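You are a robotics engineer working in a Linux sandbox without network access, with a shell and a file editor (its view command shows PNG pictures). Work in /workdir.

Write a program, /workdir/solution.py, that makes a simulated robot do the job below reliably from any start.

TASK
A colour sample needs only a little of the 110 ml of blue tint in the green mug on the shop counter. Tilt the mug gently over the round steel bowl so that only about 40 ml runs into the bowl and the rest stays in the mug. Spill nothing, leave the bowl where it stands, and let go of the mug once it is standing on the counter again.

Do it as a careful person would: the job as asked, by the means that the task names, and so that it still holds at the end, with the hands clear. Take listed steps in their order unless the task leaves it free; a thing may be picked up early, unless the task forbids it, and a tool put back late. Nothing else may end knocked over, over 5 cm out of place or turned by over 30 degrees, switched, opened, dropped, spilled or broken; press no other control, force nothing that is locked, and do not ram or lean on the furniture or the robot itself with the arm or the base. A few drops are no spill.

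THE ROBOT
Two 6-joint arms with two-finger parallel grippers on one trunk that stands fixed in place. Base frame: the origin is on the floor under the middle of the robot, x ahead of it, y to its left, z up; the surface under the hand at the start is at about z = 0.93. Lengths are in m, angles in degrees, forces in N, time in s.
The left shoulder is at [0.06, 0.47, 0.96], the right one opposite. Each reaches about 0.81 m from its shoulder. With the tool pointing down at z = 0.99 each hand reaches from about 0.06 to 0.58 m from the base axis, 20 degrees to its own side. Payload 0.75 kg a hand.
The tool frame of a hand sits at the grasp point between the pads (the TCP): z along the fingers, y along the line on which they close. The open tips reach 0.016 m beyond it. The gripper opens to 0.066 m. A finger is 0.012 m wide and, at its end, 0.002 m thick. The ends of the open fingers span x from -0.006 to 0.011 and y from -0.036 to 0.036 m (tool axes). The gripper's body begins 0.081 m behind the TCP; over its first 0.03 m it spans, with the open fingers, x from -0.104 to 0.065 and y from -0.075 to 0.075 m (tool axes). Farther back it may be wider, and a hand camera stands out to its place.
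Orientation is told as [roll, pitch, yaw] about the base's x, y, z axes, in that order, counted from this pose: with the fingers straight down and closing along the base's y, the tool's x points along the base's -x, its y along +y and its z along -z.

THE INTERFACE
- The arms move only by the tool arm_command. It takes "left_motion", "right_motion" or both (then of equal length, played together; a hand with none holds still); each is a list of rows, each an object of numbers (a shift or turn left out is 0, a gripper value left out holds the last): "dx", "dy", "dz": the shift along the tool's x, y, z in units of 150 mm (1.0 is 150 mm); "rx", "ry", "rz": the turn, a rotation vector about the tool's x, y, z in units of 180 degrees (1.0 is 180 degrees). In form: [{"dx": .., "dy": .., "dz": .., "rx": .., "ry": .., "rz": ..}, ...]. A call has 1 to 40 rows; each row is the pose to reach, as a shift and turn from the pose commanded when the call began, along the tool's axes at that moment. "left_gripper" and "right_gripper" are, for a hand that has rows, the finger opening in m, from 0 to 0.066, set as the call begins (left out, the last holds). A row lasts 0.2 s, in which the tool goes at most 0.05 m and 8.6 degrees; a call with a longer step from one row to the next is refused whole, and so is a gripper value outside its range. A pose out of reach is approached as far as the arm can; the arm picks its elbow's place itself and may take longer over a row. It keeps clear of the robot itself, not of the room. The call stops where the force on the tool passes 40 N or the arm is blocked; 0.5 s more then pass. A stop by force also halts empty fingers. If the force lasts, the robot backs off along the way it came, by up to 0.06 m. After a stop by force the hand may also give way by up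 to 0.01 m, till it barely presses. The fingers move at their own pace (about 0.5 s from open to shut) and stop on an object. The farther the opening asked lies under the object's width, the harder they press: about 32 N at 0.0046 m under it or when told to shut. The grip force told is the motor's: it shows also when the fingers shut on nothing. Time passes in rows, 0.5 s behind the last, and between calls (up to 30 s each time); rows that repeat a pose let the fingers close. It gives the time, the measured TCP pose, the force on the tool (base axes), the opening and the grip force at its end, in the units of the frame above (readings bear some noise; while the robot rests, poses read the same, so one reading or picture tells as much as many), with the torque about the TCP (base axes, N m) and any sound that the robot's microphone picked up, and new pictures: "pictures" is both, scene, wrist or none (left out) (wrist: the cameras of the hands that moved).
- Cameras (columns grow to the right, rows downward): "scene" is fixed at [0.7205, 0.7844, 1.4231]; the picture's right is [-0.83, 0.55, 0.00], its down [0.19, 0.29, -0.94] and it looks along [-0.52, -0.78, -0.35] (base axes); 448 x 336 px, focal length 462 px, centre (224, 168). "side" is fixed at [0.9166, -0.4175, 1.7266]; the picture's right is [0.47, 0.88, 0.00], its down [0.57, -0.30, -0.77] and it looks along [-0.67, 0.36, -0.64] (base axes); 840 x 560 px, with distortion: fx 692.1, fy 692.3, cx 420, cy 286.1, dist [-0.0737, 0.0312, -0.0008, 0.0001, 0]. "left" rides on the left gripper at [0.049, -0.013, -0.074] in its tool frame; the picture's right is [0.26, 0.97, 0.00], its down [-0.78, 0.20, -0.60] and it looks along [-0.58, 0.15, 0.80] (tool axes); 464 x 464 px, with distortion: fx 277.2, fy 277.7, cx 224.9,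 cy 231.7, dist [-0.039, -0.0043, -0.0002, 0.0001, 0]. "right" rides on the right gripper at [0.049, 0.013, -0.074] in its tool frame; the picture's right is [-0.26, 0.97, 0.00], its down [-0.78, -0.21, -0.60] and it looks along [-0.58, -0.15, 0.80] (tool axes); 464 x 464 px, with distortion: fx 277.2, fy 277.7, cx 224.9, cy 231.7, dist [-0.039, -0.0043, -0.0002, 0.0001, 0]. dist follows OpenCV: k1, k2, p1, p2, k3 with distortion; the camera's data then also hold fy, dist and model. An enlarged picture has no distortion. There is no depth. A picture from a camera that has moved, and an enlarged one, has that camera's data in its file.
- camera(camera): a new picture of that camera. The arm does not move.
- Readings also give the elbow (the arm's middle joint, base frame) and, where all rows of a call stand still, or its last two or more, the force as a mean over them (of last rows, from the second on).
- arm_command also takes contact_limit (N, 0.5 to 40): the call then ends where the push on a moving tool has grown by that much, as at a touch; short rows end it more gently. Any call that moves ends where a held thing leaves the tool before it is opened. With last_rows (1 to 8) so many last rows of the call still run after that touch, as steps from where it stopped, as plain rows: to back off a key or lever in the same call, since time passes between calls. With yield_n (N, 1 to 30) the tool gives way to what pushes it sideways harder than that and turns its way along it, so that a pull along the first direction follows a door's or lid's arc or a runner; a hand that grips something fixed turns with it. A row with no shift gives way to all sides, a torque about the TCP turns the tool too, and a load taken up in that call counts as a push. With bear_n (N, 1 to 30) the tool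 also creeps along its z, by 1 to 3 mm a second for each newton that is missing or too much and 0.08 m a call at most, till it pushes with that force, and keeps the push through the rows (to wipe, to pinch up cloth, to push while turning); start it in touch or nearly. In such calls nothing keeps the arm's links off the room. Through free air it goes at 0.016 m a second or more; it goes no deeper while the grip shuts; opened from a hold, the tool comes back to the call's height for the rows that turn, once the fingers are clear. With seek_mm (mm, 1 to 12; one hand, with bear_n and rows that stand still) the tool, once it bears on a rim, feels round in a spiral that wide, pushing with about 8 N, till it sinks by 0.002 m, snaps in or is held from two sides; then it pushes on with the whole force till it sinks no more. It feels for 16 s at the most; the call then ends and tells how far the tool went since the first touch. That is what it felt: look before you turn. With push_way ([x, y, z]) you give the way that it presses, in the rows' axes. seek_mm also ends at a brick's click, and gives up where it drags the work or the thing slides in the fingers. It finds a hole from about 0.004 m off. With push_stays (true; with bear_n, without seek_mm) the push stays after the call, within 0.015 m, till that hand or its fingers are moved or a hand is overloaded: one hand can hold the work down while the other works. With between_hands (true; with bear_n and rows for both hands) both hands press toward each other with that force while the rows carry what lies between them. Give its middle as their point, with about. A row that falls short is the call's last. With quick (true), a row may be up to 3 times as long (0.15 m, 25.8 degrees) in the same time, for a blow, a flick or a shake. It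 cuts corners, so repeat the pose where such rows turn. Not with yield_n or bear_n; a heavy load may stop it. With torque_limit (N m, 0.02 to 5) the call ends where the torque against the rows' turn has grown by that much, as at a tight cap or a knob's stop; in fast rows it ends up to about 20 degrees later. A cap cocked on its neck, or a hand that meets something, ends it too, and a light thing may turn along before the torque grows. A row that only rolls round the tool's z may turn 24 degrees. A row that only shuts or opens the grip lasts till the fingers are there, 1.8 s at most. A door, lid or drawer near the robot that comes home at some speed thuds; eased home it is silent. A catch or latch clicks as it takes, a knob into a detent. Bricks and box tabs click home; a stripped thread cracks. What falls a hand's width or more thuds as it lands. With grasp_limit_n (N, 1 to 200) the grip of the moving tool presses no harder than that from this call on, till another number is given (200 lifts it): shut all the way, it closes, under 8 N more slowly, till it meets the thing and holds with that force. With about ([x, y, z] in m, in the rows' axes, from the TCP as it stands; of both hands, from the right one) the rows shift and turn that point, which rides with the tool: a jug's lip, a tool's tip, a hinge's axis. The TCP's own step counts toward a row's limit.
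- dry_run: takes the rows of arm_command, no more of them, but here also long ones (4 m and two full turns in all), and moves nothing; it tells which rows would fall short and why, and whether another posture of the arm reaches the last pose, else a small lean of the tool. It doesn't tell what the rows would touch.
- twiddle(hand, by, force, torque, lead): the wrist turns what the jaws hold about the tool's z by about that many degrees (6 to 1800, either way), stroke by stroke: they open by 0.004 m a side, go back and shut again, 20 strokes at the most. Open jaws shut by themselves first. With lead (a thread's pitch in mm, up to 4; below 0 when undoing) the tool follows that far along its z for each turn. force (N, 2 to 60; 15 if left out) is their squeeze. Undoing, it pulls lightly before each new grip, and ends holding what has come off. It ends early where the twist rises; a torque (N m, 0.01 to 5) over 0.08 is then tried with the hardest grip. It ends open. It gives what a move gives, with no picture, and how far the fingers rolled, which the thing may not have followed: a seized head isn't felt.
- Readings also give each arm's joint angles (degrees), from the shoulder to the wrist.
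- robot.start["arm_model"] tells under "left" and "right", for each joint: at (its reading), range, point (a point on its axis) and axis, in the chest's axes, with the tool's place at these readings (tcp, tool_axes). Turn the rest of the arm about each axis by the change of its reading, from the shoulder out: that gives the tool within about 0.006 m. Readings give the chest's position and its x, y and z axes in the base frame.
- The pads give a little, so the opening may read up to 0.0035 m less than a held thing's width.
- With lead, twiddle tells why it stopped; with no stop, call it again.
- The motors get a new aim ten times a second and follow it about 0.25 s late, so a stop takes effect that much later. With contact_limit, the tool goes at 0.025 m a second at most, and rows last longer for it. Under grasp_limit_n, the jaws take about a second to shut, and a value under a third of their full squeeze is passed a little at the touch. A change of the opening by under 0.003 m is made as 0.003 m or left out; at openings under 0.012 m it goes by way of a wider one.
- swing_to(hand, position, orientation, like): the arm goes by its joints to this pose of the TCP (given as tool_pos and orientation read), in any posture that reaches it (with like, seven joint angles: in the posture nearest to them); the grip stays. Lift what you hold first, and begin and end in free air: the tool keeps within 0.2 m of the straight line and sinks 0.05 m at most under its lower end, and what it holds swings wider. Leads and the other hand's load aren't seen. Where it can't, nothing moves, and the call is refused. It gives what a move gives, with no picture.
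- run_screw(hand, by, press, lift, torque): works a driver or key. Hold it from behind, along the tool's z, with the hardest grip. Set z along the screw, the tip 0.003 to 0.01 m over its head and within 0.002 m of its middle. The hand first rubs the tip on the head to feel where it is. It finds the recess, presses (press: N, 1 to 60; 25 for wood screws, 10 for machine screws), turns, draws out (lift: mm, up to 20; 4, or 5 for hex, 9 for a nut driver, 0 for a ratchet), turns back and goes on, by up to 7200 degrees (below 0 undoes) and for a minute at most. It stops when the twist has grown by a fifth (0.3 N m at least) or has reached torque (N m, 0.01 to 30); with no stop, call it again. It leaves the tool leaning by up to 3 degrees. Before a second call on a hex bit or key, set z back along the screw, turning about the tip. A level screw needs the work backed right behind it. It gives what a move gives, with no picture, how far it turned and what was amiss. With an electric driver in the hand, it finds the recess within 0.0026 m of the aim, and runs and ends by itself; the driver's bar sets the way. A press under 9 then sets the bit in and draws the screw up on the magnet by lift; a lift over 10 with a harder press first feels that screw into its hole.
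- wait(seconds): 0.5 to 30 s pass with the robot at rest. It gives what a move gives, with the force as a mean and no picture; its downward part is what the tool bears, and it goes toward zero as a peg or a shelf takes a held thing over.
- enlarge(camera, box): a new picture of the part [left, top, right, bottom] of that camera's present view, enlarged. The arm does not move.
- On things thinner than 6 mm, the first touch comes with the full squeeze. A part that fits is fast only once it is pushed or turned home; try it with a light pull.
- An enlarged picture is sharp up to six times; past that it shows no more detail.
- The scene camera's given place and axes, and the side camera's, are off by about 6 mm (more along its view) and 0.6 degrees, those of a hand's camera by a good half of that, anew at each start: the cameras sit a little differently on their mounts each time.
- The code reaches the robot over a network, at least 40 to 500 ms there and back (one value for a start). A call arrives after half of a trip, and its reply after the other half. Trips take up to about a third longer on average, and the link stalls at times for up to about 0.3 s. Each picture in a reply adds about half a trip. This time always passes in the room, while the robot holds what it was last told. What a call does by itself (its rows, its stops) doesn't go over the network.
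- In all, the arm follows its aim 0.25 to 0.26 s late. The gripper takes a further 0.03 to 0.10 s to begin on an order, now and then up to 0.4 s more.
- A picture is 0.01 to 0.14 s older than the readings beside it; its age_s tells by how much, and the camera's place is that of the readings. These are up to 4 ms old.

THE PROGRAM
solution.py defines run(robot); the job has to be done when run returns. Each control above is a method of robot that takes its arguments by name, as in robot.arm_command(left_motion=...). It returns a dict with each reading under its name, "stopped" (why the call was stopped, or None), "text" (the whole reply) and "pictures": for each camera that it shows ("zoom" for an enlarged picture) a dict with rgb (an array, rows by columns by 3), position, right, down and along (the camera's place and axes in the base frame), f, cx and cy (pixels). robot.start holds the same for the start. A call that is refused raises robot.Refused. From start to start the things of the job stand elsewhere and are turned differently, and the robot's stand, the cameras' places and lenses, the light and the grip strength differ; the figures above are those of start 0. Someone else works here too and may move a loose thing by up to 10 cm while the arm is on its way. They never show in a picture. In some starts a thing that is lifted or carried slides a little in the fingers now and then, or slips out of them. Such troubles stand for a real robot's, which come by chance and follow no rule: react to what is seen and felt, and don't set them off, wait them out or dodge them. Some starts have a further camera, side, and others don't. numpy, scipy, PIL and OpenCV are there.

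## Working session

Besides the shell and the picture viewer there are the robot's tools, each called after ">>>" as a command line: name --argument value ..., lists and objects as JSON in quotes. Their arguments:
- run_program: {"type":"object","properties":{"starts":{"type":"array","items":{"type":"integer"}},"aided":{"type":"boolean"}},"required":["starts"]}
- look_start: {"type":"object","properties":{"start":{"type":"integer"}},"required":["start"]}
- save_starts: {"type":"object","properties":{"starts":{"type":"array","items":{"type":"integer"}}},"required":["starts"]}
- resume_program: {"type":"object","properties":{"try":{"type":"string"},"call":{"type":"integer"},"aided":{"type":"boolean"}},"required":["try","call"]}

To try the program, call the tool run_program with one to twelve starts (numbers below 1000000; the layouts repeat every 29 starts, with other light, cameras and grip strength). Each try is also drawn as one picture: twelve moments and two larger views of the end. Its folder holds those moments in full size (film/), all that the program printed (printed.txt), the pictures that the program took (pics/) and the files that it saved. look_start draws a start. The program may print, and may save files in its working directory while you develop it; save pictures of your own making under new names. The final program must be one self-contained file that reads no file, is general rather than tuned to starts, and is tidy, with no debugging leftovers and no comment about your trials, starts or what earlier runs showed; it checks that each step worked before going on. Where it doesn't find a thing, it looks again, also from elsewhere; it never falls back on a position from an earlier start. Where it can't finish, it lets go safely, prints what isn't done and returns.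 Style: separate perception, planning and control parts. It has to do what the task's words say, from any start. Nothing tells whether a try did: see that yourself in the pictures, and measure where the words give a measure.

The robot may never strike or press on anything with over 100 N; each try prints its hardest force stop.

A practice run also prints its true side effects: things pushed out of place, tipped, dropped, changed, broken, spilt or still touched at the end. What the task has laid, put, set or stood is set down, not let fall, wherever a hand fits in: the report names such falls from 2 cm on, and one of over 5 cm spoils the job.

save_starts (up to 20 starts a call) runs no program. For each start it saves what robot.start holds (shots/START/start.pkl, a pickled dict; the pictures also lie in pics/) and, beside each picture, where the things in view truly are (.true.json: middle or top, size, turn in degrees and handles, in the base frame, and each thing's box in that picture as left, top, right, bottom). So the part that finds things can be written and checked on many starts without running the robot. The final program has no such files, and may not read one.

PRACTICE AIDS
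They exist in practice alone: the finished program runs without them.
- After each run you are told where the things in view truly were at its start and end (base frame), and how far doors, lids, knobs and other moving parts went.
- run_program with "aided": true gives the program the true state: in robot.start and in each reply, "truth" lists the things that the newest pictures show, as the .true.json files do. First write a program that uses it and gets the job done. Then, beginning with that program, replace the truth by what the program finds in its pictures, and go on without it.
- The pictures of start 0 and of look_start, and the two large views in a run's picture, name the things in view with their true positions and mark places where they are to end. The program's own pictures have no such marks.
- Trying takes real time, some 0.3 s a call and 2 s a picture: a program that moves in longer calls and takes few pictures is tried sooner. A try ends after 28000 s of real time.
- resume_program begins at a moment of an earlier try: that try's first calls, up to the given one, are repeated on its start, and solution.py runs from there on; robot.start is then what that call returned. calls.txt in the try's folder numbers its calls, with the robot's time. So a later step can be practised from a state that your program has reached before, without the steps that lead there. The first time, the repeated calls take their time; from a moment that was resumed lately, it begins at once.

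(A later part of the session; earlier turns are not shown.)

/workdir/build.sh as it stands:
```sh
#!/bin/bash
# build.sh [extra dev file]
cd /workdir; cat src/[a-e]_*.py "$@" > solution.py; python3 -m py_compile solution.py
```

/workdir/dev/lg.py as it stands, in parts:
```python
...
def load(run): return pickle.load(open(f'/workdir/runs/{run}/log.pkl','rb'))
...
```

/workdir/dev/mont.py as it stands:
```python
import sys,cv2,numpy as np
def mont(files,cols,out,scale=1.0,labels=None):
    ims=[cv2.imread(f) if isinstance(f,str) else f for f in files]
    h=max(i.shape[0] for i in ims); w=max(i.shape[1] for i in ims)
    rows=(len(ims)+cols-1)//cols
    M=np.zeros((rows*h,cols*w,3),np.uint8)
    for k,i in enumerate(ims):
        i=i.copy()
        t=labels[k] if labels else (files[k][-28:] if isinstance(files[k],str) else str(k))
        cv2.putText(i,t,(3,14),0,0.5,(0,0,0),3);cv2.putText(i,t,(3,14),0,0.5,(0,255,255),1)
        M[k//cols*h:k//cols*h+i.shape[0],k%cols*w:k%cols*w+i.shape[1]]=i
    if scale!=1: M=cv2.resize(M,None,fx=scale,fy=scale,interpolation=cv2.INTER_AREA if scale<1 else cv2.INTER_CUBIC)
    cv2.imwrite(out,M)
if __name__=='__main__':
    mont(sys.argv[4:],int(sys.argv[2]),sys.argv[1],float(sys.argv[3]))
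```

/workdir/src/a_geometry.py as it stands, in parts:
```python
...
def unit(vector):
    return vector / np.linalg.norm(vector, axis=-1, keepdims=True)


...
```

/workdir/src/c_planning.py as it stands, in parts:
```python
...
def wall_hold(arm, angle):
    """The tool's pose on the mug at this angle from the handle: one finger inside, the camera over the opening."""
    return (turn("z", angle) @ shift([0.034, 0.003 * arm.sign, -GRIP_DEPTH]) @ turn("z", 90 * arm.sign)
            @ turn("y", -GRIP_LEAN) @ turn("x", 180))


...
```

```bash
cd /workdir && cat dev/trace.py dev/e8.py dev/lg.py; grep -n "def handle_tool" -A25 dev/xlib.py; ls runs dev
```

```text
# ---- dev tracing ----
import pickle, traceback
np.set_printoptions(precision=3, suppress=True, linewidth=170)
LOG=[]; STATE={}
class Proxy:
    def __init__(s,r): s.r=r; s.start=r.start; s.Refused=r.Refused
    def __getattr__(s,n):
        f=getattr(s.r,n)
        def g(**k):
            o=f(**k)
            if o.get('time_s') is not None: STATE['t']=o['time_s']
            if 'truth' in o and n in('camera','enlarge'):
                T=o['truth']; STATE['truth']=T['things'] if isinstance(T,dict) else T
            if n=='arm_command':
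                for side in('left','right'):
                    if side+'_motion' in k: STATE['F']=max(STATE.get('F',0),np.linalg.norm(o[side+'_ft_force']))
            return o
        return g
def P(*a): print('%4.0f'%STATE.get('t',0),*a)
def tmug():
    t=[t for t in STATE.get('truth',[]) if t['name']=='mug']; return t[0] if t else None
def keep(tag,v,**k):
    LOG.append(dict(tag=tag,rgb=v.rgb.astype(np.uint8),pose=v.pose,focal=v.focal,centre=v.centre,lens=v.lens,truth=tmug(),t=STATE.get('t'),**k))
def holdtxt(h):
    G=h.hold; r=level(bearing(G[:3,3])); t=np.cross(UP,r)
    return 'r%.1f d%.1f lean %.1f/%.1f az%.0f w%.1f'%(1e3*np.hypot(*G[:2,3]),-1e3*G[2,3],np.degrees(np.arcsin(G[:3,2]@t)),np.degrees(np.arcsin(G[:3,2]@r)),bearing(G[:3,3]),h.opening*1e3)
def wrapm(cls,name,after):
    f=getattr(cls,name)
    def g(*a,**k):
        o=f(*a,**k); after(o,*a,**k); return o
    setattr(cls,name,g)
def _ch(o,h):
    t=tmug(); keep('hold',o,mug=h.mug,tool=h.pose,side=h.side)
    P('  hold',holdtxt(h),'tilt %.1f'%angle_between(h.mug[:3,2],UP),'true',t and t['tilt'],'F%.0f'%STATE.pop('F',0),'q',h.joints.round().astype(int))
wrapm(Hand,'check_hold',_ch)
wrapm(Job,'locate_bowl',lambda o,j:P('bowl',j.bowl,[s.place[:2] for _,s in j.watch.values()]))
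wrapm(Job,'bowl_has_moved',lambda o,j,h:o and P('BOWL MOVED',j.bowl))
wrapm(Job,'inspect_mug',lambda o,j,*a:P('mug',o.side,j.mug[:2,3],'hdl %.0f V %.1f rest %.1f'%(bearing(j.mug[:3,0]),j.volume,j.rest)))
wrapm(Job,'plan',lambda o,j:P('plan',o[0].side,'score %.1f az %.0f'%(o[1].score,bearing(o[1].hold[:3,3])),o[1].relay is not None and (o[1].relay[:2,3],round(bearing(o[1].relay[:3,0])))))
wrapm(Job,'stage',lambda o,j,h,t:P('stance lip %.0f heading %.0f inset %.0f'%(wrap(o.lip-bearing(h.hold[:3,3])),o.heading,1e3*np.linalg.norm(o.inset)),t.round()))
wrapm(Job,'gauge_held',lambda o,j,h,*a:(LOG[-1].update(tag='gauge'),P('GAUGE V %.1f seen %.2f tilt %.1f up'%(o.volume,o.seen,angle_between(o.up,o.mug[:3,2])),np.degrees(o.up[:2]).round(1))))
wrapm(Job,'tip',lambda o,j,h,s,lo,hi:P('TIP want %.1f reached %.1f'%(hi,o)))
_ft=fit_tint
def fit_tint(view,mug,up=None,sway=2.0):
    g=_ft(view,mug,up,sway)
    if up is None: keep('stand',view,mug=mug)
    return g
_rf=Hand.refit
def _refit(h,mug,reach,sway):
    v,m=_rf(h,mug,reach,sway)
    if h.hold is None:
        keep('servo',v,mug=m,guess=mug,tool=h.pose)
        P('  servo',None if m is None else ((m[:3,3]-mug[:3,3])*1e3).round(),None if m is None else 'lean %.1f'%angle_between(m[:3,2],UP),'F%.0f'%STATE.pop('F',0))
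    return v,m
Hand.refit=_refit
def run(robot):
    try: Job(Proxy(robot)).run()
    except Exception: traceback.print_exc(); print(traceback.format_exc())
    pickle.dump(LOG,open('log.pkl','wb'))

def run(robot):
    global GRIP_LEAN,GRIP_DEPTH
    import io,contextlib
    j=Job(Proxy(robot))
    T=robot.start['truth']; T=T['things'] if isinstance(T,dict) else T
    m=[t for t in T if t['name']=='mug'][0]; b=[t for t in T if 'bowl' in t['name']][0]
    j.bowl=np.r_[b['centre'][:2],1.0]; j.mug=standing(np.r_[m['centre'][:2],1.025]-0.019*level(m['yaw']),m['yaw'])
    Hand.refit=_rf; out=[]; rng=np.random.default_rng(3); place=j.mug[:3,3].copy()
    def short(h):
        G=h.hold; t=np.cross(UP,level(bearing(G[:3,3]))); return '%.0f/%.0f'%(abs(np.degrees(np.arcsin(G[:3,2]@t))),-1e3*G[2,3])
    f=open('full.txt','w'); h=j.hands[0]
    for GRIP_LEAN,GRIP_DEPTH in GRIPS:
        s='grip %d/%d:'%(GRIP_LEAN,GRIP_DEPTH*1e3)
        with contextlib.redirect_stdout(f):
          try:
            j.inspect_mug(h)
            an=AZIMUTHS[np.abs(wrap(AZIMUTHS))>=HANDLE_GAP]; holds=wall_hold(h.arm,an); sc=grip_scores(h.arm,j.mug@holds,j.mug[:3,3],j.bowl)
            k=rng.choice(np.flatnonzero(sc>=min(8,sc.max()))); s+=' az%.0f'%an[k]
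            j.home=h.pick(j.mug,holds[k]); s+=' spin%.0f w%.1f '%(wrap(bearing(h.hold[:3,3])-bearing(holds[k][:3,3])),h.opening*1e3)+short(h)
            base=h.pose
            for i in range(4):
                if i==2: robot.wait(seconds=20); s+=' W'
                else:
                    for q in range(6): h.move(shift([0,-0.07*(q%2==0),0])@base,STEADY)
                h.check_hold(); s+=' '+short(h)
            j.home[:2,3]=place[:2]
            h.bring(lifted(np.array([h.mug@shift([0,0,-LIFT]),j.home])),STEADY); h.stand_mug(j.home); j.mug=standing(place,bearing(j.mug[:3,0]))
          except Trouble as t:
            s+=' LOST '+str(t)[20:75]+' '+h.reading['text'][-200:].replace('\n',' ')*0
            if not h.at_mug: out.append(s); break
            h.withdraw()
          except NotFound: out.append(s+' gone'); break
        out.append(s)
    print('\n'.join(out))
    pickle.dump(LOG,open('log.pkl','wb'))
GRIPS=[(26,.009),(12,.018),(0,.024)]*3
import pickle,time,sys
exec(open('/workdir/src/a_geometry.py').read()+open('/workdir/src/b_perception.py').read())
np.set_printoptions(precision=3, suppress=True, linewidth=190)
from mont import mont
def mkview(e):
    v=View.__new__(View); v.rgb=e['rgb'].astype(np.float32); v.size=np.array(v.rgb.shape[1::-1]); v.pose=e['pose']; v.focal=e['focal']; v.centre=e['centre']; v.lens=e['lens']; return v
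def load(run): return pickle.load(open(f'/workdir/runs/{run}/log.pkl','rb'))
def draw(view,*ptss):
    im=view.rgb[:,:,::-1].astype(np.uint8).copy()
    for p,col in zip(ptss,((0,0,255),(255,0,255),(255,255,0))):
        for q in p: cv2.circle(im,(int(q[0]),int(q[1])),1,col,-1)
    return im
if __name__=='__main__':
    log=load(sys.argv[1]); idx=[int(a) for a in sys.argv[4:]] or range(len(log))
    mont([draw(mkview(log[i])) for i in idx],int(sys.argv[2]),'/workdir/dev/m1.png',float(sys.argv[3]),[f"{i} {log[i]['tag']}" for i in idx])
110:def handle_tool(h,alpha):
111-    c,sn=np.cos(np.radians(alpha)),np.sin(np.radians(alpha))
112-    z=-Z*c-h*sn; x=h*c-Z*sn
113-    return np.column_stack([x,np.cross(z,x),z])
114-def fk(side,q):
115-    sg=-1 if side=='left' else 1
116-    S=np.array([.06,-.47*sg,.96]); A=Rz(sg*q[0]); F=A@Ry(q[1]+q[2])
117-    R=F@Rz(sg*q[3])@Ry(q[4])@Rz(sg*q[5])
118-    return S+A@Ry(q[1]+11.25)@Z*.3059+F@Z*.3+R@Z*.1997,R
119-FR=np.array([0.2,0.6,0.35,0.25,0.25,0.25])
120-class JArm(Arm):
121-    def __init__(s,*a): super().__init__(*a); s.s=np.zeros(6)
122-    def follow(s,poses,ff=1.0,**kw):
123-        qm=qmeas(s); qc,_=ik(s.side,s.p,s.R,qm); bias=qc-qm-FR*s.s
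124-        q0,_=ik(s.side,*poses[0],qm); out=[]; prev=qm; n=len(poses)-1
125-        for k,(p,R) in enumerate(poses[1:]):
126-            q,_=ik(s.side,p,R,prev); q=q+(qm-q0)*max(0,1-(k+1)/min(n,6))
127-            s.s=np.clip(s.s+(q-prev)/0.15,-1,1); prev=q
128-            out.append(fk(s.side,q+bias+FR*s.s))
129-        r=s.play(out,**kw); s.want=poses[-1]
130-        pm,Rm=s.meas()
131-        print('  t',r['time_s'],'err',((pm-poses[-1][0])*1e3).round(1),np.degrees(rv(Rm@poses[-1][1].T)).round(1),'off',qerr(s),'s',s.s.round(0),'q',qmeas(s).round(),'F',round(np.linalg.norm(r[s.side+'_ft_force'])),'w',r[s.side+'_width'],r[s.side+'_finger_force'])
132-        if r['stopped']: raise RuntimeError(r['stopped'])
133-        return r
134-    def to(s,p,R,v=0.015,w=4,**kw):
135-        p0,R0_=s.meas(); ww=rv(R@R0_.T)
dev:
cal1.pkl
cal1.py
cal2.py
cal3.py
cal4.py
cfg.py
det.py
det2.py
det3.py
e1.py
e2.py
e3.py
e4.py
e5.py
e6.py
e7.py
e8.py
fing.py
fit0.py
g1.py
g2.py
lg.py
m1.png
m2.png
m3.png
mont.py
p1.py
pe.py
pe2.py
pe3.py
pe4.py
rect.py
src_old
t1.py
t2.py
t3.py
t4.py
t5.py
t6.py
t7.py
t8.py
tint.py
trace.py
truth.py
v1.py
v2.py
v3.py
v4.py
v5.py
xlib.py

runs:
003_start0
004_start10
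004_start6
005_start18
006_start26
007_start0
007_start22
007_start4
008_start6
009_start10
009_start14
009_start15
009_start5
009_start6
010_start1
010_start13
010_start16
010_start21
010_start26
010_start3
010_start7
010_start8
011_start0
011_start6
012_start0
012_start29
012_start58
013_start0
013_start6
014_start0
014_start35
014_start6
014_start64
```

```bash
cd /workdir && for s in 014_start0 014_start6 014_start35 014_start64 013_start0 013_start6; do echo == $s; cat runs/$s/printed.txt | cut -c1-220; done; ls runs/014_start0; head -c 1500 runs/014_start0/calls.txt
```

```text
== 014_start0
grip 26/9: az290 spin9 w5.3 22/9 22/9 19/8 W 19/10 19/8
grip 12/18: az70 spin6 w5.3 12/19 12/18 12/18 W 12/20 1/14
grip 0/24: az100 spin8 w4.2 3/8 24/-2 1/-2 W 1/-2 2/-5
grip 26/9: az260 spin9 w4.6 19/9 19/8 19/8 W 19/10 14/6
grip 12/18: az90 spin8 w5.7 10/17 7/16 5/6 W 5/8 6/2
grip 0/24: az230 spin8 w3.4 0/12 1/6 2/2 W 2/5 2/-4
grip 26/9: az300 spin7 w6.1 23/10 14/7 11/6 W 10/8 11/-0
grip 12/18: az200 spin15 w3.4 19/-6 LOST pped: stopped in row 9 (left hand): the held thing left 
grip 0/24: az60 spin2 w4.9 0/25 0/25 1/20 W 1/23 1/21
== 014_start6
grip 26/9: az210 spin11 w5.3 23/9 23/10 19/6 W 19/8 19/6
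grip 12/18: az70 spin7 w5.7 11/20 8/18 4/16 W 4/18 2/9
grip 0/24: az90 spin-4 w5.1 1/22 1/22 1/22 W 1/22 1/22
grip 26/9: az110 spin13 w4.8 22/9 LOST pped: stopped in row 9 (left hand): the held thing left 
grip 12/18: LOST  contents could not be made out 
== 014_start35
grip 26/9: az210 LOST pped: stopped in row 9 (left hand): the held thing left 
grip 12/18: az70 spin9 w5.7 9/19 10/19 3/16 W 4/18 2/11
grip 0/24: az90 spin14 w5.0 1/13 1/7 1/7 W 2/9 1/7
grip 26/9: az110 spin13 w5.0 23/10 23/10 21/9 W 20/10 18/8
grip 12/18: az120 spin11 w4.2 22/15 22/15 13/-6 W 13/-5 13/-6
grip 0/24: az260 spin12 w3.8 0/23 4/22 4/13 W 4/16 5/13
grip 26/9: az150 LOST pped: stopped in row 9 (left hand): the held thing left 
grip 12/18: az200 spin8 w5.3 10/17 10/17 9/16 W 9/18 5/15
grip 0/24: az60 spin15 w4.6 0/25 2/24 2/23 W 2/25 4/23
== 014_start64
grip 26/9: az210 spin9 w5.6 23/10 18/2 18/2 W 18/3 18/2
grip 12/18: az70 spin6 w5.6 11/18 6/15 4/12 W 4/14 4/13
grip 0/24: az90 LOST  where the hand was going 
grip 26/9: az90 spin10 w6.5 23/9 LOST pped: stopped in row 4 (left hand): the held thing left 
grip 12/18: az120 spin13 w5.2 12/5 12/4 12/4 W 12/5 11/2
grip 0/24: az260 spin11 w4.0 1/26 1/26 1/26 W 1/27 0/26
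grip 26/9: az170 spin17 w5.6 26/-0 26/0 26/-0 W 25/1 26/-0
grip 12/18: az200 spin7 w5.8 10/18 10/17 10/17 W 10/19 9/17
grip 0/24: az70 spin8 w4.5 0/26 0/20 1/20 W 1/21 1/20
== 013_start0
grip 26/9: az75 w5.3 23/8 23/9 23/8 23/8 23/8 23/9 23/9
grip 26/9: az75 w4.9 24/8 24/8 23/8 24/8 23/8 23/8 23/8
grip 12/18: LOST the mug and the bowl
== 013_start6
grip 26/9: az165 w6.9 22/11 22/11 22/10 22/11 22/10 22/10 18/9
grip 26/9: az155 w5.1 25/9 LOST pped: stopped in row 9 (left hand): the held thing left
grip 12/18: az135 w6.2 10/19 10/19 10/18 10/19 10/18 9/18 9/19
grip 0/24: az135 w5.3 1/25 1/25 1/25 1/25 1/25 1/25 1/25
calls.txt
film
film.png
full.txt
log.pkl
pics
printed.txt
solution.py
1 4.0 s arm_command
2 12.0 s arm_command
3 12.1 s camera
4 13.1 s enlarge
5 13.5 s enlarge
6 20.1 s arm_command
7 26.6 s arm_command
8 26.7 s enlarge
9 29.7 s arm_command
10 29.8 s enlarge
11 32.4 s arm_command
12 32.5 s enlarge
13 34.0 s arm_command
14 34.2 s enlarge
15 36.1 s arm_command
16 36.2 s enlarge
17 38.8 s arm_command
18 40.7 s arm_command
19 40.8 s enlarge
20 43.3 s arm_command
21 45.6 s arm_command
22 47.8 s arm_command
23 50.3 s arm_command
24 52.7 s arm_command
25 55.0 s arm_command
26 55.1 s enlarge
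27 57.5 s arm_command
28 59.7 s arm_command
29 61.9 s arm_command
30 64.2 s arm_command
31 66.6 s arm_command
32 68.9 s arm_command
33 69.0 s enlarge
34 89.7 s wait
35 89.9 s enlarge
36 92.2 s arm_command
37 94.5 s arm_command
38 96.8 s arm_command
39 99.0 s arm_command
40 101.3 s arm_command
41 103.5 s arm_command
42 103.6 s enlarge
43 105.4 s arm_command
44 107.9 s arm_command
45 111.3 s arm_command
46 113.2 s arm_command
47 116.2 s arm_command
48 117.8 s arm_command
49 119.3 s arm_command
50 125.9 s arm_command
51 132.4 s arm_command
52 132.5 s camera
53 133.5 s enlarge
54 133.8 s enlarge
55 137.8 s arm_command
56 137.9 s enlarge
57 140.6 s arm_command
58 140.8 s enlarge
59 143.3 s arm_command
60 143.5 s enlarge
61 145.0 s arm_command
62 145.2 s enlarge
63 147.1 s arm_command
64 147.2 s enlarge
65 149.8 s arm_command
66 151.6 s arm_command
67 151.8 s enlarge
68 154.4 s arm_command
69 156.6 s arm_command
70 158.8 s arm_command
71 161.1 s arm_command
72 163.3 s ar
```

View /workdir/start0/pics/000_side.png

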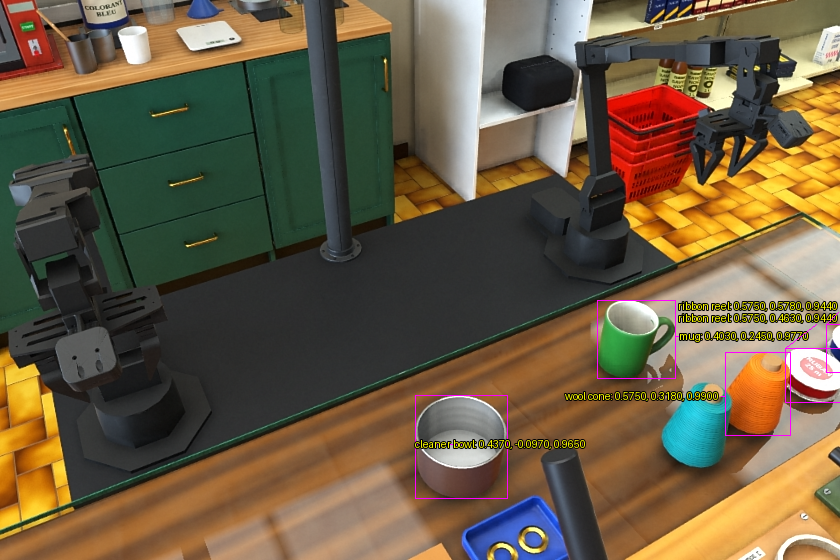

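```bash
cd /workdir && tail -32 runs/013_start0/solution.py; cat runs/013_start0/calls.txt | sed -n 15,70p | tr '\n' ';'; echo; cat runs/012_start0/printed.txt | cut -c1-150 | head -70
```

```text
    pickle.dump(LOG,open('log.pkl','wb'))

def run(robot):
    global GRIP_LEAN,GRIP_DEPTH
    import io,contextlib
    j=Job(Proxy(robot))
    T=robot.start['truth']; T=T['things'] if isinstance(T,dict) else T
    m=[t for t in T if t['name']=='mug'][0]; b=[t for t in T if 'bowl' in t['name']][0]
    j.bowl=np.r_[b['centre'][:2],1.0]; j.mug=standing(np.r_[m['centre'][:2],1.025]-0.019*level(m['yaw']),m['yaw'])
    Hand.refit=_rf; out=[]
    def short(h):
        G=h.hold; t=np.cross(UP,level(bearing(G[:3,3]))); return '%.0f/%.0f'%(abs(np.degrees(np.arcsin(G[:3,2]@t))),-1e3*G[2,3])
    f=open('full.txt','w')
    for GRIP_LEAN,GRIP_DEPTH in GRIPS:
        s='grip %d/%d:'%(GRIP_LEAN,GRIP_DEPTH*1e3); h=j.hands[0]
        with contextlib.redirect_stdout(f):
          try:
            h,plan=j.plan()
            s+=' az%.0f'%bearing(plan.hold[:3,3])
            j.home=h.pick(j.mug,plan.hold); s+=' w%.1f '%(h.opening*1e3)+short(h)
            base=h.pose
            for i in range(6):
                h.move(shift([0,-0.07*(i%2==0),0])@base,STEADY); h.check_hold(); s+=' '+short(h)
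            h.stand_mug(j.home)
          except Trouble as t:
            s+=' LOST '+str(t)[20:75]
            if not h.at_mug: out.append(s); break
            h.withdraw()
        out.append(s)
    print('\n'.join(out))
    pickle.dump(LOG,open('log.pkl','wb'))
GRIPS=[(26,.009),(26,.009),(12,.018),(0,.024)]
15 32.1 s arm_command;16 32.2 s camera;17 33.4 s enlarge;18 33.8 s enlarge;19 40.4 s arm_command;20 46.3 s arm_command;21 46.4 s enlarge;22 49.1 s arm_command;23 49.3 s enlarge;24 51.8 s arm_command;25 51.9 s enlarge;26 53.5 s arm_command;27 53.6 s enlarge;28 55.6 s arm_command;29 55.7 s enlarge;30 58.4 s arm_command;31 60.0 s arm_command;32 60.1 s enlarge;33 62.8 s arm_command;34 62.9 s enlarge;35 65.3 s arm_command;36 65.5 s enlarge;37 67.8 s arm_command;38 67.9 s enlarge;39 70.3 s arm_command;40 70.4 s enlarge;41 72.8 s arm_command;42 72.9 s enlarge;43 75.3 s arm_command;44 75.4 s enlarge;45 78.0 s arm_command;46 81.4 s arm_command;47 83.2 s arm_command;48 86.3 s arm_command;49 87.9 s arm_command;50 91.6 s arm_command;51 91.7 s camera;52 92.9 s enlarge;53 93.2 s enlarge;54 98.1 s arm_command;55 98.2 s enlarge;56 101.0 s arm_command;57 101.1 s enlarge;58 103.7 s arm_command;59 103.8 s enlarge;60 105.4 s arm_command;61 105.5 s enlarge;62 107.5 s arm_command;63 107.6 s enlarge;64 110.1 s arm_command;65 111.8 s arm_command;66 111.9 s enlarge;67 114.5 s arm_command;68 114.6 s enlarge;69 117.0 s arm_command;70 117.1 s enlarge;
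  66 mug left [0.402 0.234] hdl 70 V 90.1 rest 50.1
  66 plan left score 7.4 az 75 False
  80   hold r34.8 d7.7 lean -25.2/-0.6 az86 w4.9 tilt 4.7 true 3 F20 q [ 50   9  91 -27  90 -68]
  84   hold r34.7 d7.4 lean -25.1/-0.7 az87 w4.9 tilt 4.9 true 3 F13 q [ 50   9  87 -27  94 -69]
  86   hold r34.7 d7.5 lean -25.2/-0.8 az86 w4.9 tilt 5.0 true 3 F23 q [ 55  19  72 -27 100 -67]
      ff 32.3
  89   hold r34.7 d7.3 lean -25.1/-0.8 az87 w4.9 tilt 4.9 true 2 F20 q [ 50  10  87 -28  94 -69]
      ff 32.1
  91   hold r35.1 d7.6 lean -25.2/-0.7 az86 w4.9 tilt 4.5 true 2 F24 q [ 55  19  72 -26 101 -66]
      ff 31.4
  94   hold r34.8 d7.3 lean -25.1/-0.7 az87 w4.9 tilt 5.0 true 2 F20 q [ 49  10  87 -28  94 -70]
      ff 32.2
  96   hold r35.1 d6.9 lean -22.8/-2.0 az86 w4.9 tilt 6.1 true 3 F23 q [ 55  19  72 -27 101 -66]
      ff 32.0
  99   hold r35.3 d6.7 lean -22.7/-1.9 az86 w4.9 tilt 6.8 true 4 F19 q [ 50  10  87 -28  94 -69]
      ff 31.3
 115 mug left [0.402 0.237] hdl 82 V 89.1 rest 49.1
 115 plan left score 7.4 az 75 False
 130   hold r34.7 d9.1 lean -24.4/-1.0 az84 w5.3 tilt 4.7 true 2 F20 q [ 49  12  86 -25  96 -58]
 134   hold r35.2 d8.7 lean -23.7/-1.9 az85 w4.9 tilt 5.4 true 3 F13 q [ 49  12  83 -25 100 -59]
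 137   hold r35.2 d8.8 lean -23.4/-1.7 az84 w4.9 tilt 5.1 true 2 F25 q [ 55  23  65 -24 107 -57]
      ff 32.0
 139   hold r35.1 d7.5 lean -20.4/-2.1 az85 w4.9 tilt 9.0 true 6 F20 q [ 49  13  82 -26 100 -59]
      ff 32.1
 142   hold r35.2 d7.7 lean -20.4/-2.2 az85 w4.9 tilt 8.1 true 5 F24 q [ 55  23  66 -24 107 -57]
      ff 31.7
 144   hold r35.1 d7.3 lean -20.3/-2.0 az85 w4.9 tilt 9.1 true 6 F20 q [ 49  13  82 -26  99 -59]
      ff 31.9
 147   hold r35.1 d7.7 lean -20.3/-2.3 az85 w4.9 tilt 8.6 true 6 F24 q [ 55  23  65 -25 108 -57]
      ff 32.1
 149   hold r35.0 d7.7 lean -20.4/-2.2 az85 w4.9 tilt 8.5 true 6 F21 q [ 49  12  83 -25  99 -60]
      ff 31.5
```

```bash
cd /workdir/dev && cat > h1.py <<'E'
from lg import *
for run in ['014_start0','014_start6','014_start35','014_start64']:
    log=load(run); first=True; k=0
    for i,e in enumerate(log):
        if e['tag']=='stand': first=True
        if e['tag']=='hold' and first:
            first=False
            M=np.linalg.inv(e['tool'])@e['mug']; a=M[:3,2]; c=M[:3,3]
            # axis position at TCP level
            p=c-a*(c@a)
            tang=unit(np.cross(a,[0,1,0]))
            print(run,i,'rim',(c*1e3).round(1),'axis',a.round(2),'tang off %.1f'%(1e3*p@tang),'depth %.1f'%(1e3*c@a),'rad %.1f'%(1e3*p[1]))
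E
python3 h1.py; python3 lg.py 014_start0 3 0.6 1 8 15 16 17 18
```

```text
014_start0 1 rim [ 7.6 34.7 -9.8] axis [ 0.42 -0.08 -0.91] tang off 2.8 depth 9.4 rad 35.4
014_start0 8 rim [  4.5  34.3 -17.1] axis [ 0.22  0.   -0.98] tang off 0.7 depth 17.8 rad 34.2
014_start0 15 rim [ -3.   34.2 -25.8] axis [-0.  0. -1.] tang off -2.9 depth 25.9 rad 34.1
014_start0 22 rim [ 8.8 34.3 -9.9] axis [ 0.39 -0.09 -0.92] tang off 4.2 depth 9.4 rad 35.2
014_start0 29 rim [  5.4  35.  -16.2] axis [ 0.19 -0.   -0.98] tang off 2.3 depth 16.8 rad 35.0
014_start0 36 rim [  2.9  35.9 -22.2] axis [-0.   -0.01 -1.  ] tang off 2.9 depth 22.0 rad 36.0
014_start0 43 rim [ 6.  34.6 -8.2] axis [ 0.43 -0.01 -0.9 ] tang off 1.9 depth 9.6 rad 34.7
014_start0 50 rim [  5.1  35.7 -14.9] axis [ 0.2  -0.01 -0.98] tang off 2.1 depth 15.3 rad 35.9
014_start0 54 rim [ -2.1  34.2 -25.1] axis [-0. -0. -1.] tang off -2.1 depth 25.1 rad 34.2
014_start6 1 rim [ 9.5 33.9 -8. ] axis [ 0.42 -0.07 -0.9 ] tang off 5.2 depth 9.0 rad 34.5
014_start6 8 rim [  6.1  34.2 -18.5] axis [ 0.21  0.   -0.98] tang off 2.0 depth 19.4 rad 34.2
014_start6 15 rim [ -4.3  33.3 -21.6] axis [ 0.02  0.01 -1.  ] tang off -4.7 depth 21.8 rad 33.2
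014_start6 22 rim [ 8.7 34.  -6.9] axis [ 0.39 -0.06 -0.92] tang off 5.3 depth 7.8 rad 34.5
014_start35 1 rim [ 9.8 35.1 -8.3] axis [ 0.42 -0.06 -0.91] tang off 5.5 depth 9.4 rad 35.7
014_start35 3 rim [  7.9  34.  -18.8] axis [ 0.2  -0.03 -0.98] tang off 3.9 depth 19.0 rad 34.7
014_start35 10 rim [  5.9  35.6 -24.5] axis [ 0.02 -0.01 -1.  ] tang off 5.5 depth 24.4 rad 35.7
014_start35 17 rim [10.6 34.3 -9.5] axis [ 0.41 -0.07 -0.91] tang off 5.8 depth 10.4 rad 35.1
014_start35 24 rim [  8.4  35.  -21.5] axis [ 0.29 -0.01 -0.96] tang off 1.8 depth 22.6 rad 35.2
014_start35 31 rim [  5.   34.9 -24.3] axis [-0.01 -0.02 -1.  ] tang off 5.2 depth 23.7 rad 35.3
014_start35 38 rim [ 6.8 36.  -6. ] axis [ 0.41  0.01 -0.91] tang off 3.7 depth 8.7 rad 35.9
014_start35 40 rim [  6.3  35.6 -16.5] axis [ 0.2  -0.01 -0.98] tang off 2.8 depth 16.9 rad 35.8
014_start35 47 rim [  6.1  36.  -24.8] axis [ 0.  0. -1.] tang off 6.1 depth 24.8 rad 36.0
014_start64 1 rim [ 7.7 34.6 -7.8] axis [ 0.43 -0.03 -0.9 ] tang off 3.5 depth 9.5 rad 34.8
014_start64 8 rim [  6.4  34.1 -17.8] axis [ 0.2   0.01 -0.98] tang off 2.6 depth 19.3 rad 33.8
014_start64 16 rim [ 7.5 33.9 -8.4] axis [ 0.44 -0.04 -0.9 ] tang off 3.1 depth 9.5 rad 34.3
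014_start64 19 rim [  7.1  34.1 -18.8] axis [ 0.26 -0.02 -0.97] tang off 2.0 depth 19.4 rad 34.5
014_start64 26 rim [  3.7  35.4 -25.8] axis [ 0.01 -0.   -1.  ] tang off 3.4 depth 25.7 rad 35.5
014_start64 33 rim [ 7.1 35.  -5.4] axis [ 0.42  0.   -0.91] tang off 4.2 depth 7.9 rad 35.0
014_start64 40 rim [  5.8  35.3 -17.4] axis [ 0.22 -0.   -0.98] tang off 1.9 depth 18.2 rad 35.3
014_start64 47 rim [  0.   33.6 -26.1] axis [-0.   -0.01 -1.  ] tang off 0.1 depth 25.8 rad 33.8
```

View /workdir/dev/m1.png

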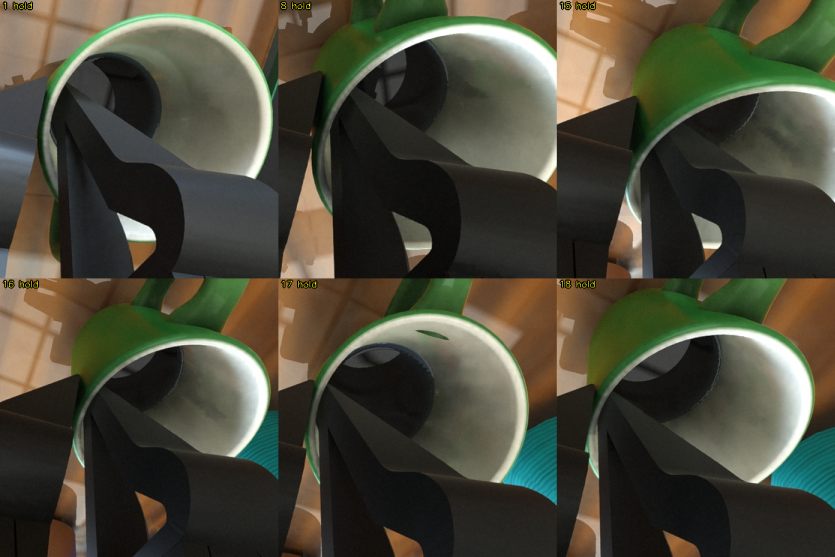

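```bash
cd /workdir && sed -i 's/shift(\[0.034, 0.003 \* arm.sign, -GRIP_DEPTH\])/shift([0.035, -0.003 * arm.sign, -GRIP_DEPTH])/' src/c_planning.py && grep -n "0.035, -0.003" src/c_planning.py && sed -i 's/^GRIPS=.*/GRIPS=[(26,.020),(26,.029),(15,.032)]*2/; s/if i==2: robot.wait(seconds=20); s+=. W./if False: pass/; s/for i in range(4):/for i in range(3):/' dev/e8.py && ./build.sh dev/trace.py dev/e8.py && tail -22 solution.py
```

```text
62:    return (turn("z", angle) @ shift([0.035, -0.003 * arm.sign, -GRIP_DEPTH]) @ turn("z", 90 * arm.sign)
          try:
            j.inspect_mug(h)
            an=AZIMUTHS[np.abs(wrap(AZIMUTHS))>=HANDLE_GAP]; holds=wall_hold(h.arm,an); sc=grip_scores(h.arm,j.mug@holds,j.mug[:3,3],j.bowl)
            k=rng.choice(np.flatnonzero(sc>=min(8,sc.max()))); s+=' az%.0f'%an[k]
            j.home=h.pick(j.mug,holds[k]); s+=' spin%.0f w%.1f '%(wrap(bearing(h.hold[:3,3])-bearing(holds[k][:3,3])),h.opening*1e3)+short(h)
            base=h.pose
            for i in range(3):
                if False: pass
                else:
                    for q in range(6): h.move(shift([0,-0.07*(q%2==0),0])@base,STEADY)
                h.check_hold(); s+=' '+short(h)
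            j.home[:2,3]=place[:2]
            h.bring(lifted(np.array([h.mug@shift([0,0,-LIFT]),j.home])),STEADY); h.stand_mug(j.home); j.mug=standing(place,bearing(j.mug[:3,0]))
          except Trouble as t:
            s+=' LOST '+str(t)[20:75]+' '+h.reading['text'][-200:].replace('\n',' ')*0
            if not h.at_mug: out.append(s); break
            h.withdraw()
          except NotFound: out.append(s+' gone'); break
        out.append(s)
    print('\n'.join(out))
    pickle.dump(LOG,open('log.pkl','wb'))
GRIPS=[(26,.020),(26,.029),(15,.032)]*2
```

>>> run_program --starts '[0,6,29,35]' --aided true

```text
start 0: the program ran to its end; ended at 447 s after 247 calls; force stops 0; side effects: none; picture: runs/015_start0/film.png
truly, at the start (base frame, m): mug middle [0.403, 0.245, 0.977], turned 70.0 degrees; cleaner bowl middle [0.437, -0.097, 0.965], turned 26.0 degrees; button blank middle [0.563, -0.46, 0.937], turned 0.0 degrees; ribbon reel middle [0.575, 0.463, 0.944], turned 0.0 degrees; button blank middle [0.563, -0.4, 0.937], turned 0.0 degrees; wool cone middle [0.575, 0.318, 0.99], turned 0.0 degrees; coat button middle [0.56, -0.59, 0.937], turned 0.0 degrees; blank dish middle [0.585, -0.425, 0.941], turned 90.0 degrees; ribbon reel middle [0.575, 0.578, 0.944], turned 0.0 degrees; coat button middle [0.56, -0.63, 0.937], turned 0.0 degrees; leather disc middle [0.606, -0.46, 0.935], turned 0.0 degrees; leather disc middle [0.606, -0.4, 0.935], turned 0.0 degrees; coat button middle [0.56, -0.67, 0.937], turned 0.0 degrees; coat button middle [0.61, -0.59, 0.937], turned 0.0 degrees; button dish middle [0.585, -0.65, 0.941], turned 90.0 degrees; coat button middle [0.61, -0.63, 0.937], turned 0.0 degrees
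truly, at the end (base frame, m): mug middle [0.396, 0.245, 0.977], turned 90.0 degrees; cleaner bowl middle [0.437, -0.097, 0.965], turned 26.0 degrees; wool cone middle [0.575, 0.203, 0.99], turned 0.0 degrees; wool cone middle [0.575, 0.318, 0.99], turned 0.0 degrees; ribbon reel middle [0.575, 0.463, 0.944], turned 0.0 degrees; ribbon meter crank middle [0.729, 0.335, 0.98], turned to -0.0 degrees (shut 0.0, open 360.0); brass eyelet middle [0.585, -0.078, 0.936], turned 0.0 degrees; wool winder crank middle [0.735, 0.01, 0.985], turned to -0.0 degrees (shut 0.0, open 360.0); ribbon reel middle [0.575, 0.578, 0.944], turned 0.0 degrees; eyelet dish middle [0.585, -0.1, 0.941], turned 90.0 degrees; ribbon meter turntable middle [0.805, 0.355, 0.996], turned to -0.0 degrees (shut 0.0, open 360.0); brass eyelet middle [0.585, -0.124, 0.936], turned 0.0 degrees; wool winder turntable middle [0.805, 0.035, 1.012], turned to -0.0 degrees (shut 0.0, open 360.0)
truly, parts that move: ribbon meter crank turns from 0 (shut) to 360 (open) degrees: -0 at the start, -0 to -0 on the way, -0 at the end; wool winder crank turns from 0 (shut) to 360 (open) degrees: -0 at the start, -0 to -0 on the way, -0 at the end; ribbon meter turntable turns from 0 (shut) to 360 (open) degrees: -0 at the start, -0 to -0 on the way, -0 at the end; wool winder turntable turns from 0 (shut) to 360 (open) degrees: -0 at the start, -0 to -0 on the way, -0 at the end
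grip 26/20: az290 spin-7 w7.2 21/19 21/19 11/18 8/17
grip 26/29: az60 LOST get round the mug's wall 
grip 15/32: az70 spin-2 w4.9 16/10 17/11 15/10 10/9
grip 26/20: az70 spin-3 w4.9 13/18 13/18 11/17 8/16
grip 26/29: az70 LOST get round the mug's wall 
grip 15/32: az290 spin-8 w6.5 9/32 1/31 0/31 0/31

start 6: the program ran to its end; ended at 514 s after 221 calls; force stops 0; side effects: none; picture: runs/015_start6/film.png
truly, at the start (base frame, m): mug middle [0.367, 0.26, 0.977], turned -62.0 degrees; cleaner bowl middle [0.359, -0.036, 0.965], turned 85.0 degrees; coat button middle [0.56, -0.54, 0.937], turned 0.0 degrees; button blank middle [0.563, -0.41, 0.937], turned 0.0 degrees; coat button middle [0.56, -0.58, 0.937], turned 0.0 degrees; button blank middle [0.563, -0.35, 0.937], turned 0.0 degrees; coat button middle [0.56, -0.62, 0.937], turned 0.0 degrees; blank dish middle [0.585, -0.375, 0.941], turned 90.0 degrees; wool cone middle [0.575, 0.243, 0.99], turned 0.0 degrees; button dish middle [0.585, -0.6, 0.941], turned 90.0 degrees; leather disc middle [0.606, -0.41, 0.935], turned 0.0 degrees; coat button middle [0.61, -0.54, 0.937], turned 0.0 degrees; coat button middle [0.56, -0.66, 0.937], turned 0.0 degrees; coat button middle [0.61, -0.58, 0.937], turned 0.0 degrees; leather disc middle [0.606, -0.35, 0.935], turned 0.0 degrees; wool cone middle [0.575, 0.358, 0.99], turned 0.0 degrees
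truly, at the end (base frame, m): mug middle [0.374, 0.261, 0.977], turned -42.0 degrees; cleaner bowl middle [0.359, -0.036, 0.965], turned 85.0 degrees; wool cone middle [0.575, 0.243, 0.99], turned 0.0 degrees; wool cone middle [0.575, 0.358, 0.99], turned 0.0 degrees; ribbon reel middle [0.575, 0.503, 0.944], turned 0.0 degrees; brass eyelet middle [0.585, -0.028, 0.936], turned 0.0 degrees; eyelet dish middle [0.585, -0.05, 0.941], turned 90.0 degrees
truly, parts that move: ribbon meter crank turns from 0 (shut) to 360 (open) degrees: -0 at the start, -0 to -0 on the way, -0 at the end; wool winder crank turns from 0 (shut) to 360 (open) degrees: -0 at the start, -0 to -0 on the way, -0 at the end; ribbon meter turntable turns from 0 (shut) to 360 (open) degrees: -0 at the start, -0 to -0 on the way, -0 at the end; wool winder turntable turns from 0 (shut) to 360 (open) degrees: -0 at the start, -0 to -0 on the way, -0 at the end
grip 26/20: az210 spin-7 w8.0 23/19 16/17 12/16 7/9
grip 26/29: az70 LOST  where the hand was going 
grip 15/32: az90 spin-6 w6.2 10/32 2/30 2/30 2/30
grip 26/20: az90 spin-3 w6.4 18/20 15/18 13/17 6/6
grip 26/29: az80 LOST get round the mug's wall 
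grip 15/32: az220 spin-1 w4.8 7/7 5/4 5/4 11/-1

start 29: the program ran to its end; ended at 462 s after 222 calls; force stops 0; side effects: none; picture: runs/015_start29/film.png
truly, at the start (base frame, m): mug middle [0.403, 0.245, 0.977], turned 70.0 degrees; cleaner bowl middle [0.437, -0.097, 0.965], turned 26.0 degrees; button blank middle [0.563, -0.46, 0.937], turned 0.0 degrees; button blank middle [0.563, -0.4, 0.937], turned 0.0 degrees; coat button middle [0.56, -0.59, 0.937], turned 0.0 degrees; blank dish middle [0.585, -0.425, 0.941], turned 90.0 degrees; coat button middle [0.56, -0.63, 0.937], turned 0.0 degrees; leather disc middle [0.606, -0.46, 0.935], turned 0.0 degrees; leather disc middle [0.606, -0.4, 0.935], turned 0.0 degrees; coat button middle [0.56, -0.67, 0.937], turned 0.0 degrees; coat button middle [0.61, -0.59, 0.937], turned 0.0 degrees; wool cone middle [0.575, 0.203, 0.99], turned 0.0 degrees; button dish middle [0.585, -0.65, 0.941], turned 90.0 degrees; coat button middle [0.61, -0.63, 0.937], turned 0.0 degrees; coat button middle [0.56, -0.71, 0.937], turned 0.0 degrees; leather luggage tag middle [0.57, -0.245, 0.931], turned 90.0 degrees
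truly, at the end (base frame, m): mug middle [0.402, 0.242, 0.977], turned 69.0 degrees; cleaner bowl middle [0.437, -0.097, 0.965], turned 26.0 degrees; wool cone middle [0.575, 0.203, 0.99], turned 0.0 degrees; wool cone middle [0.575, 0.318, 0.99], turned 0.0 degrees; ribbon reel middle [0.575, 0.463, 0.944], turned 0.0 degrees; ribbon meter crank middle [0.729, 0.335, 0.98], turned to -0.0 degrees (shut 0.0, open 360.0); brass eyelet middle [0.585, -0.078, 0.936], turned 0.0 degrees; wool winder crank middle [0.735, 0.01, 0.985], turned to -0.0 degrees (shut 0.0, open 360.0); ribbon reel middle [0.575, 0.578, 0.944], turned 0.0 degrees; eyelet dish middle [0.585, -0.1, 0.941], turned 90.0 degrees; ribbon meter turntable middle [0.805, 0.355, 0.996], turned to -0.0 degrees (shut 0.0, open 360.0); ribbon meter zero key middle [0.78, 0.44, 1.022], slid to -0.0 (shut 0.0, open 0.003); brass eyelet middle [0.585, -0.124, 0.936], turned 0.0 degrees; wool winder turntable middle [0.805, 0.035, 1.012], turned to -0.0 degrees (shut 0.0, open 360.0)
truly, parts that move: ribbon meter crank turns from 0 (shut) to 360 (open) degrees: -0 at the start, -0 to -0 on the way, -0 at the end; wool winder crank turns from 0 (shut) to 360 (open) degrees: -0 at the start, -0 to -0 on the way, -0 at the end; ribbon meter turntable turns from 0 (shut) to 360 (open) degrees: -0 at the start, -0 to -0 on the way, -0 at the end; ribbon meter zero key slides from 0 (shut) to 3 (open) mm: -0 at the start, -0 to -0 on the way, -0 at the end; ribbon pinch lever turns from 0 (shut) to 60 (open) degrees: 0 at the start, 0 to 0 on the way, 0 at the end; wool winder turntable turns from 0 (shut) to 360 (open) degrees: -0 at the start, -0 to -0 on the way, -0 at the end
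grip 26/20: az290 spin-6 w7.6 20/21 20/21 20/21 20/21
grip 26/29: az60 LOST  where the hand was going 
grip 15/32: az70 spin-6 w5.4 9/34 8/33 8/32 8/33
grip 26/20: az70 spin-10 w8.4 24/20 24/20 24/20 24/20
grip 26/29: az70 LOST get round the mug's wall 
grip 15/32: az290 spin-7 w6.5 10/32 10/32 10/32 10/32

start 35: the program ran to its end; ended at 464 s after 229 calls; force stops 0; side effects: none; picture: runs/015_start35/film.png
truly, at the start (base frame, m): mug middle [0.367, 0.26, 0.977], turned -62.0 degrees; cleaner bowl middle [0.359, -0.036, 0.965], turned 85.0 degrees; coat button middle [0.56, -0.54, 0.937], turned 0.0 degrees; button blank middle [0.563, -0.41, 0.937], turned 0.0 degrees; coat button middle [0.56, -0.58, 0.937], turned 0.0 degrees; button blank middle [0.563, -0.35, 0.937], turned 0.0 degrees; coat button middle [0.56, -0.62, 0.937], turned 0.0 degrees; wool cone middle [0.575, 0.243, 0.99], turned 0.0 degrees; blank dish middle [0.585, -0.375, 0.941], turned 90.0 degrees; button dish middle [0.585, -0.6, 0.941], turned 90.0 degrees; leather disc middle [0.606, -0.41, 0.935], turned 0.0 degrees; coat button middle [0.61, -0.54, 0.937], turned 0.0 degrees; coat button middle [0.56, -0.66, 0.937], turned 0.0 degrees; coat button middle [0.61, -0.58, 0.937], turned 0.0 degrees; leather disc middle [0.606, -0.35, 0.935], turned 0.0 degrees; wool cone middle [0.575, 0.358, 0.99], turned 0.0 degrees
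truly, at the end (base frame, m): mug middle [0.373, 0.265, 0.977], turned -38.0 degrees; cleaner bowl middle [0.359, -0.036, 0.965], turned 85.0 degrees; wool cone middle [0.575, 0.243, 0.99], turned 0.0 degrees; wool cone middle [0.575, 0.358, 0.99], turned 0.0 degrees; ribbon reel middle [0.575, 0.503, 0.944], turned 0.0 degrees; brass eyelet middle [0.585, -0.028, 0.936], turned 0.0 degrees; ribbon meter crank middle [0.729, 0.385, 0.98], turned to -0.0 degrees (shut 0.0, open 360.0)
truly, parts that move: ribbon meter crank turns from 0 (shut) to 360 (open) degrees: -0 at the start, -0 to -0 on the way, -0 at the end
grip 26/20: az210 spin-6 w8.4 23/21 23/21 20/21 13/18
grip 26/29: az70 LOST get round the mug's wall 
grip 15/32: az90 spin-5 w6.3 10/32 6/30 6/30 6/30
grip 26/20: az90 spin-2 w7.1 22/19 19/18 19/18 18/17
grip 26/29: az90 LOST get round the mug's wall 
grip 15/32: az220 spin-5 w5.5 11/34 11/34 2/25 2/26
```

```bash
cd /workdir/dev
python3 -c "
from lg import *
print([(i,e['tag']) for i,e in enumerate(load('015_start29'))])"; python3 lg.py 015_start29 3 0.6 2 8 14 20 23
```

```text
[(0, 'stand'), (1, 'hold'), (2, 'hold'), (3, 'hold'), (4, 'hold'), (5, 'hold'), (6, 'stand'), (7, 'stand'), (8, 'hold'), (9, 'hold'), (10, 'hold'), (11, 'hold'), (12, 'hold'), (13, 'stand'), (14, 'hold'), (15, 'hold'), (16, 'hold'), (17, 'hold'), (18, 'hold'), (19, 'stand'), (20, 'stand'), (21, 'hold'), (22, 'hold'), (23, 'hold'), (24, 'hold'), (25, 'hold')]
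```

View /workdir/dev/m1.png

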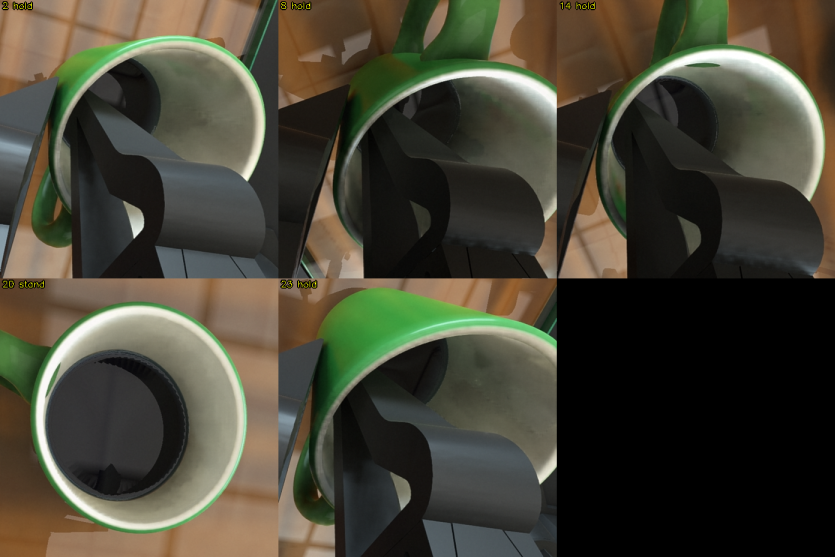

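```bash
cd /workdir/dev && cat pe4.py; cat truth.py | head -30
```

```text
from pe import *
rng=np.random.default_rng(1); n=0
for k in range(120):
    m=np.array([rng.uniform(.32,.53),rng.uniform(.03,.42)]); b=np.array([rng.uniform(.30,.49),rng.uniform(-.23,.05)]); y=rng.uniform(0,360)
    if np.linalg.norm(m-b)<.17: continue
    o=ev(standing(np.r_[m,0],y),np.r_[b,1.0],[]); n+=1
    if 'NO' in o or 'LOOP' in o or o.count('|')>2: print(m.round(2),b.round(2),round(y),o)
print(n)
import pickle,json,glob,numpy as np
def things(s):
    out=[]
    for f in sorted(glob.glob(f'/workdir/shots/{s}/pics/*.true.json')):
        for t in json.load(open(f))['things']:
            if not any(t['name']==o['name'] and t['centre']==o['centre'] for o in out): out.append(t)
    return out
def start(s): return pickle.load(open(f'/workdir/shots/{s}/start.pkl','rb'))
def mugbowl(s):
    T=things(s); m=[t for t in T if t['name']=='mug'][0]; b=[t for t in T if 'bowl' in t['name']][0]
    y=np.radians(m['yaw']); return np.array(m['centre'][:2])-0.019*np.array([np.cos(y),np.sin(y)]),y,np.array(b['centre'][:2])
```

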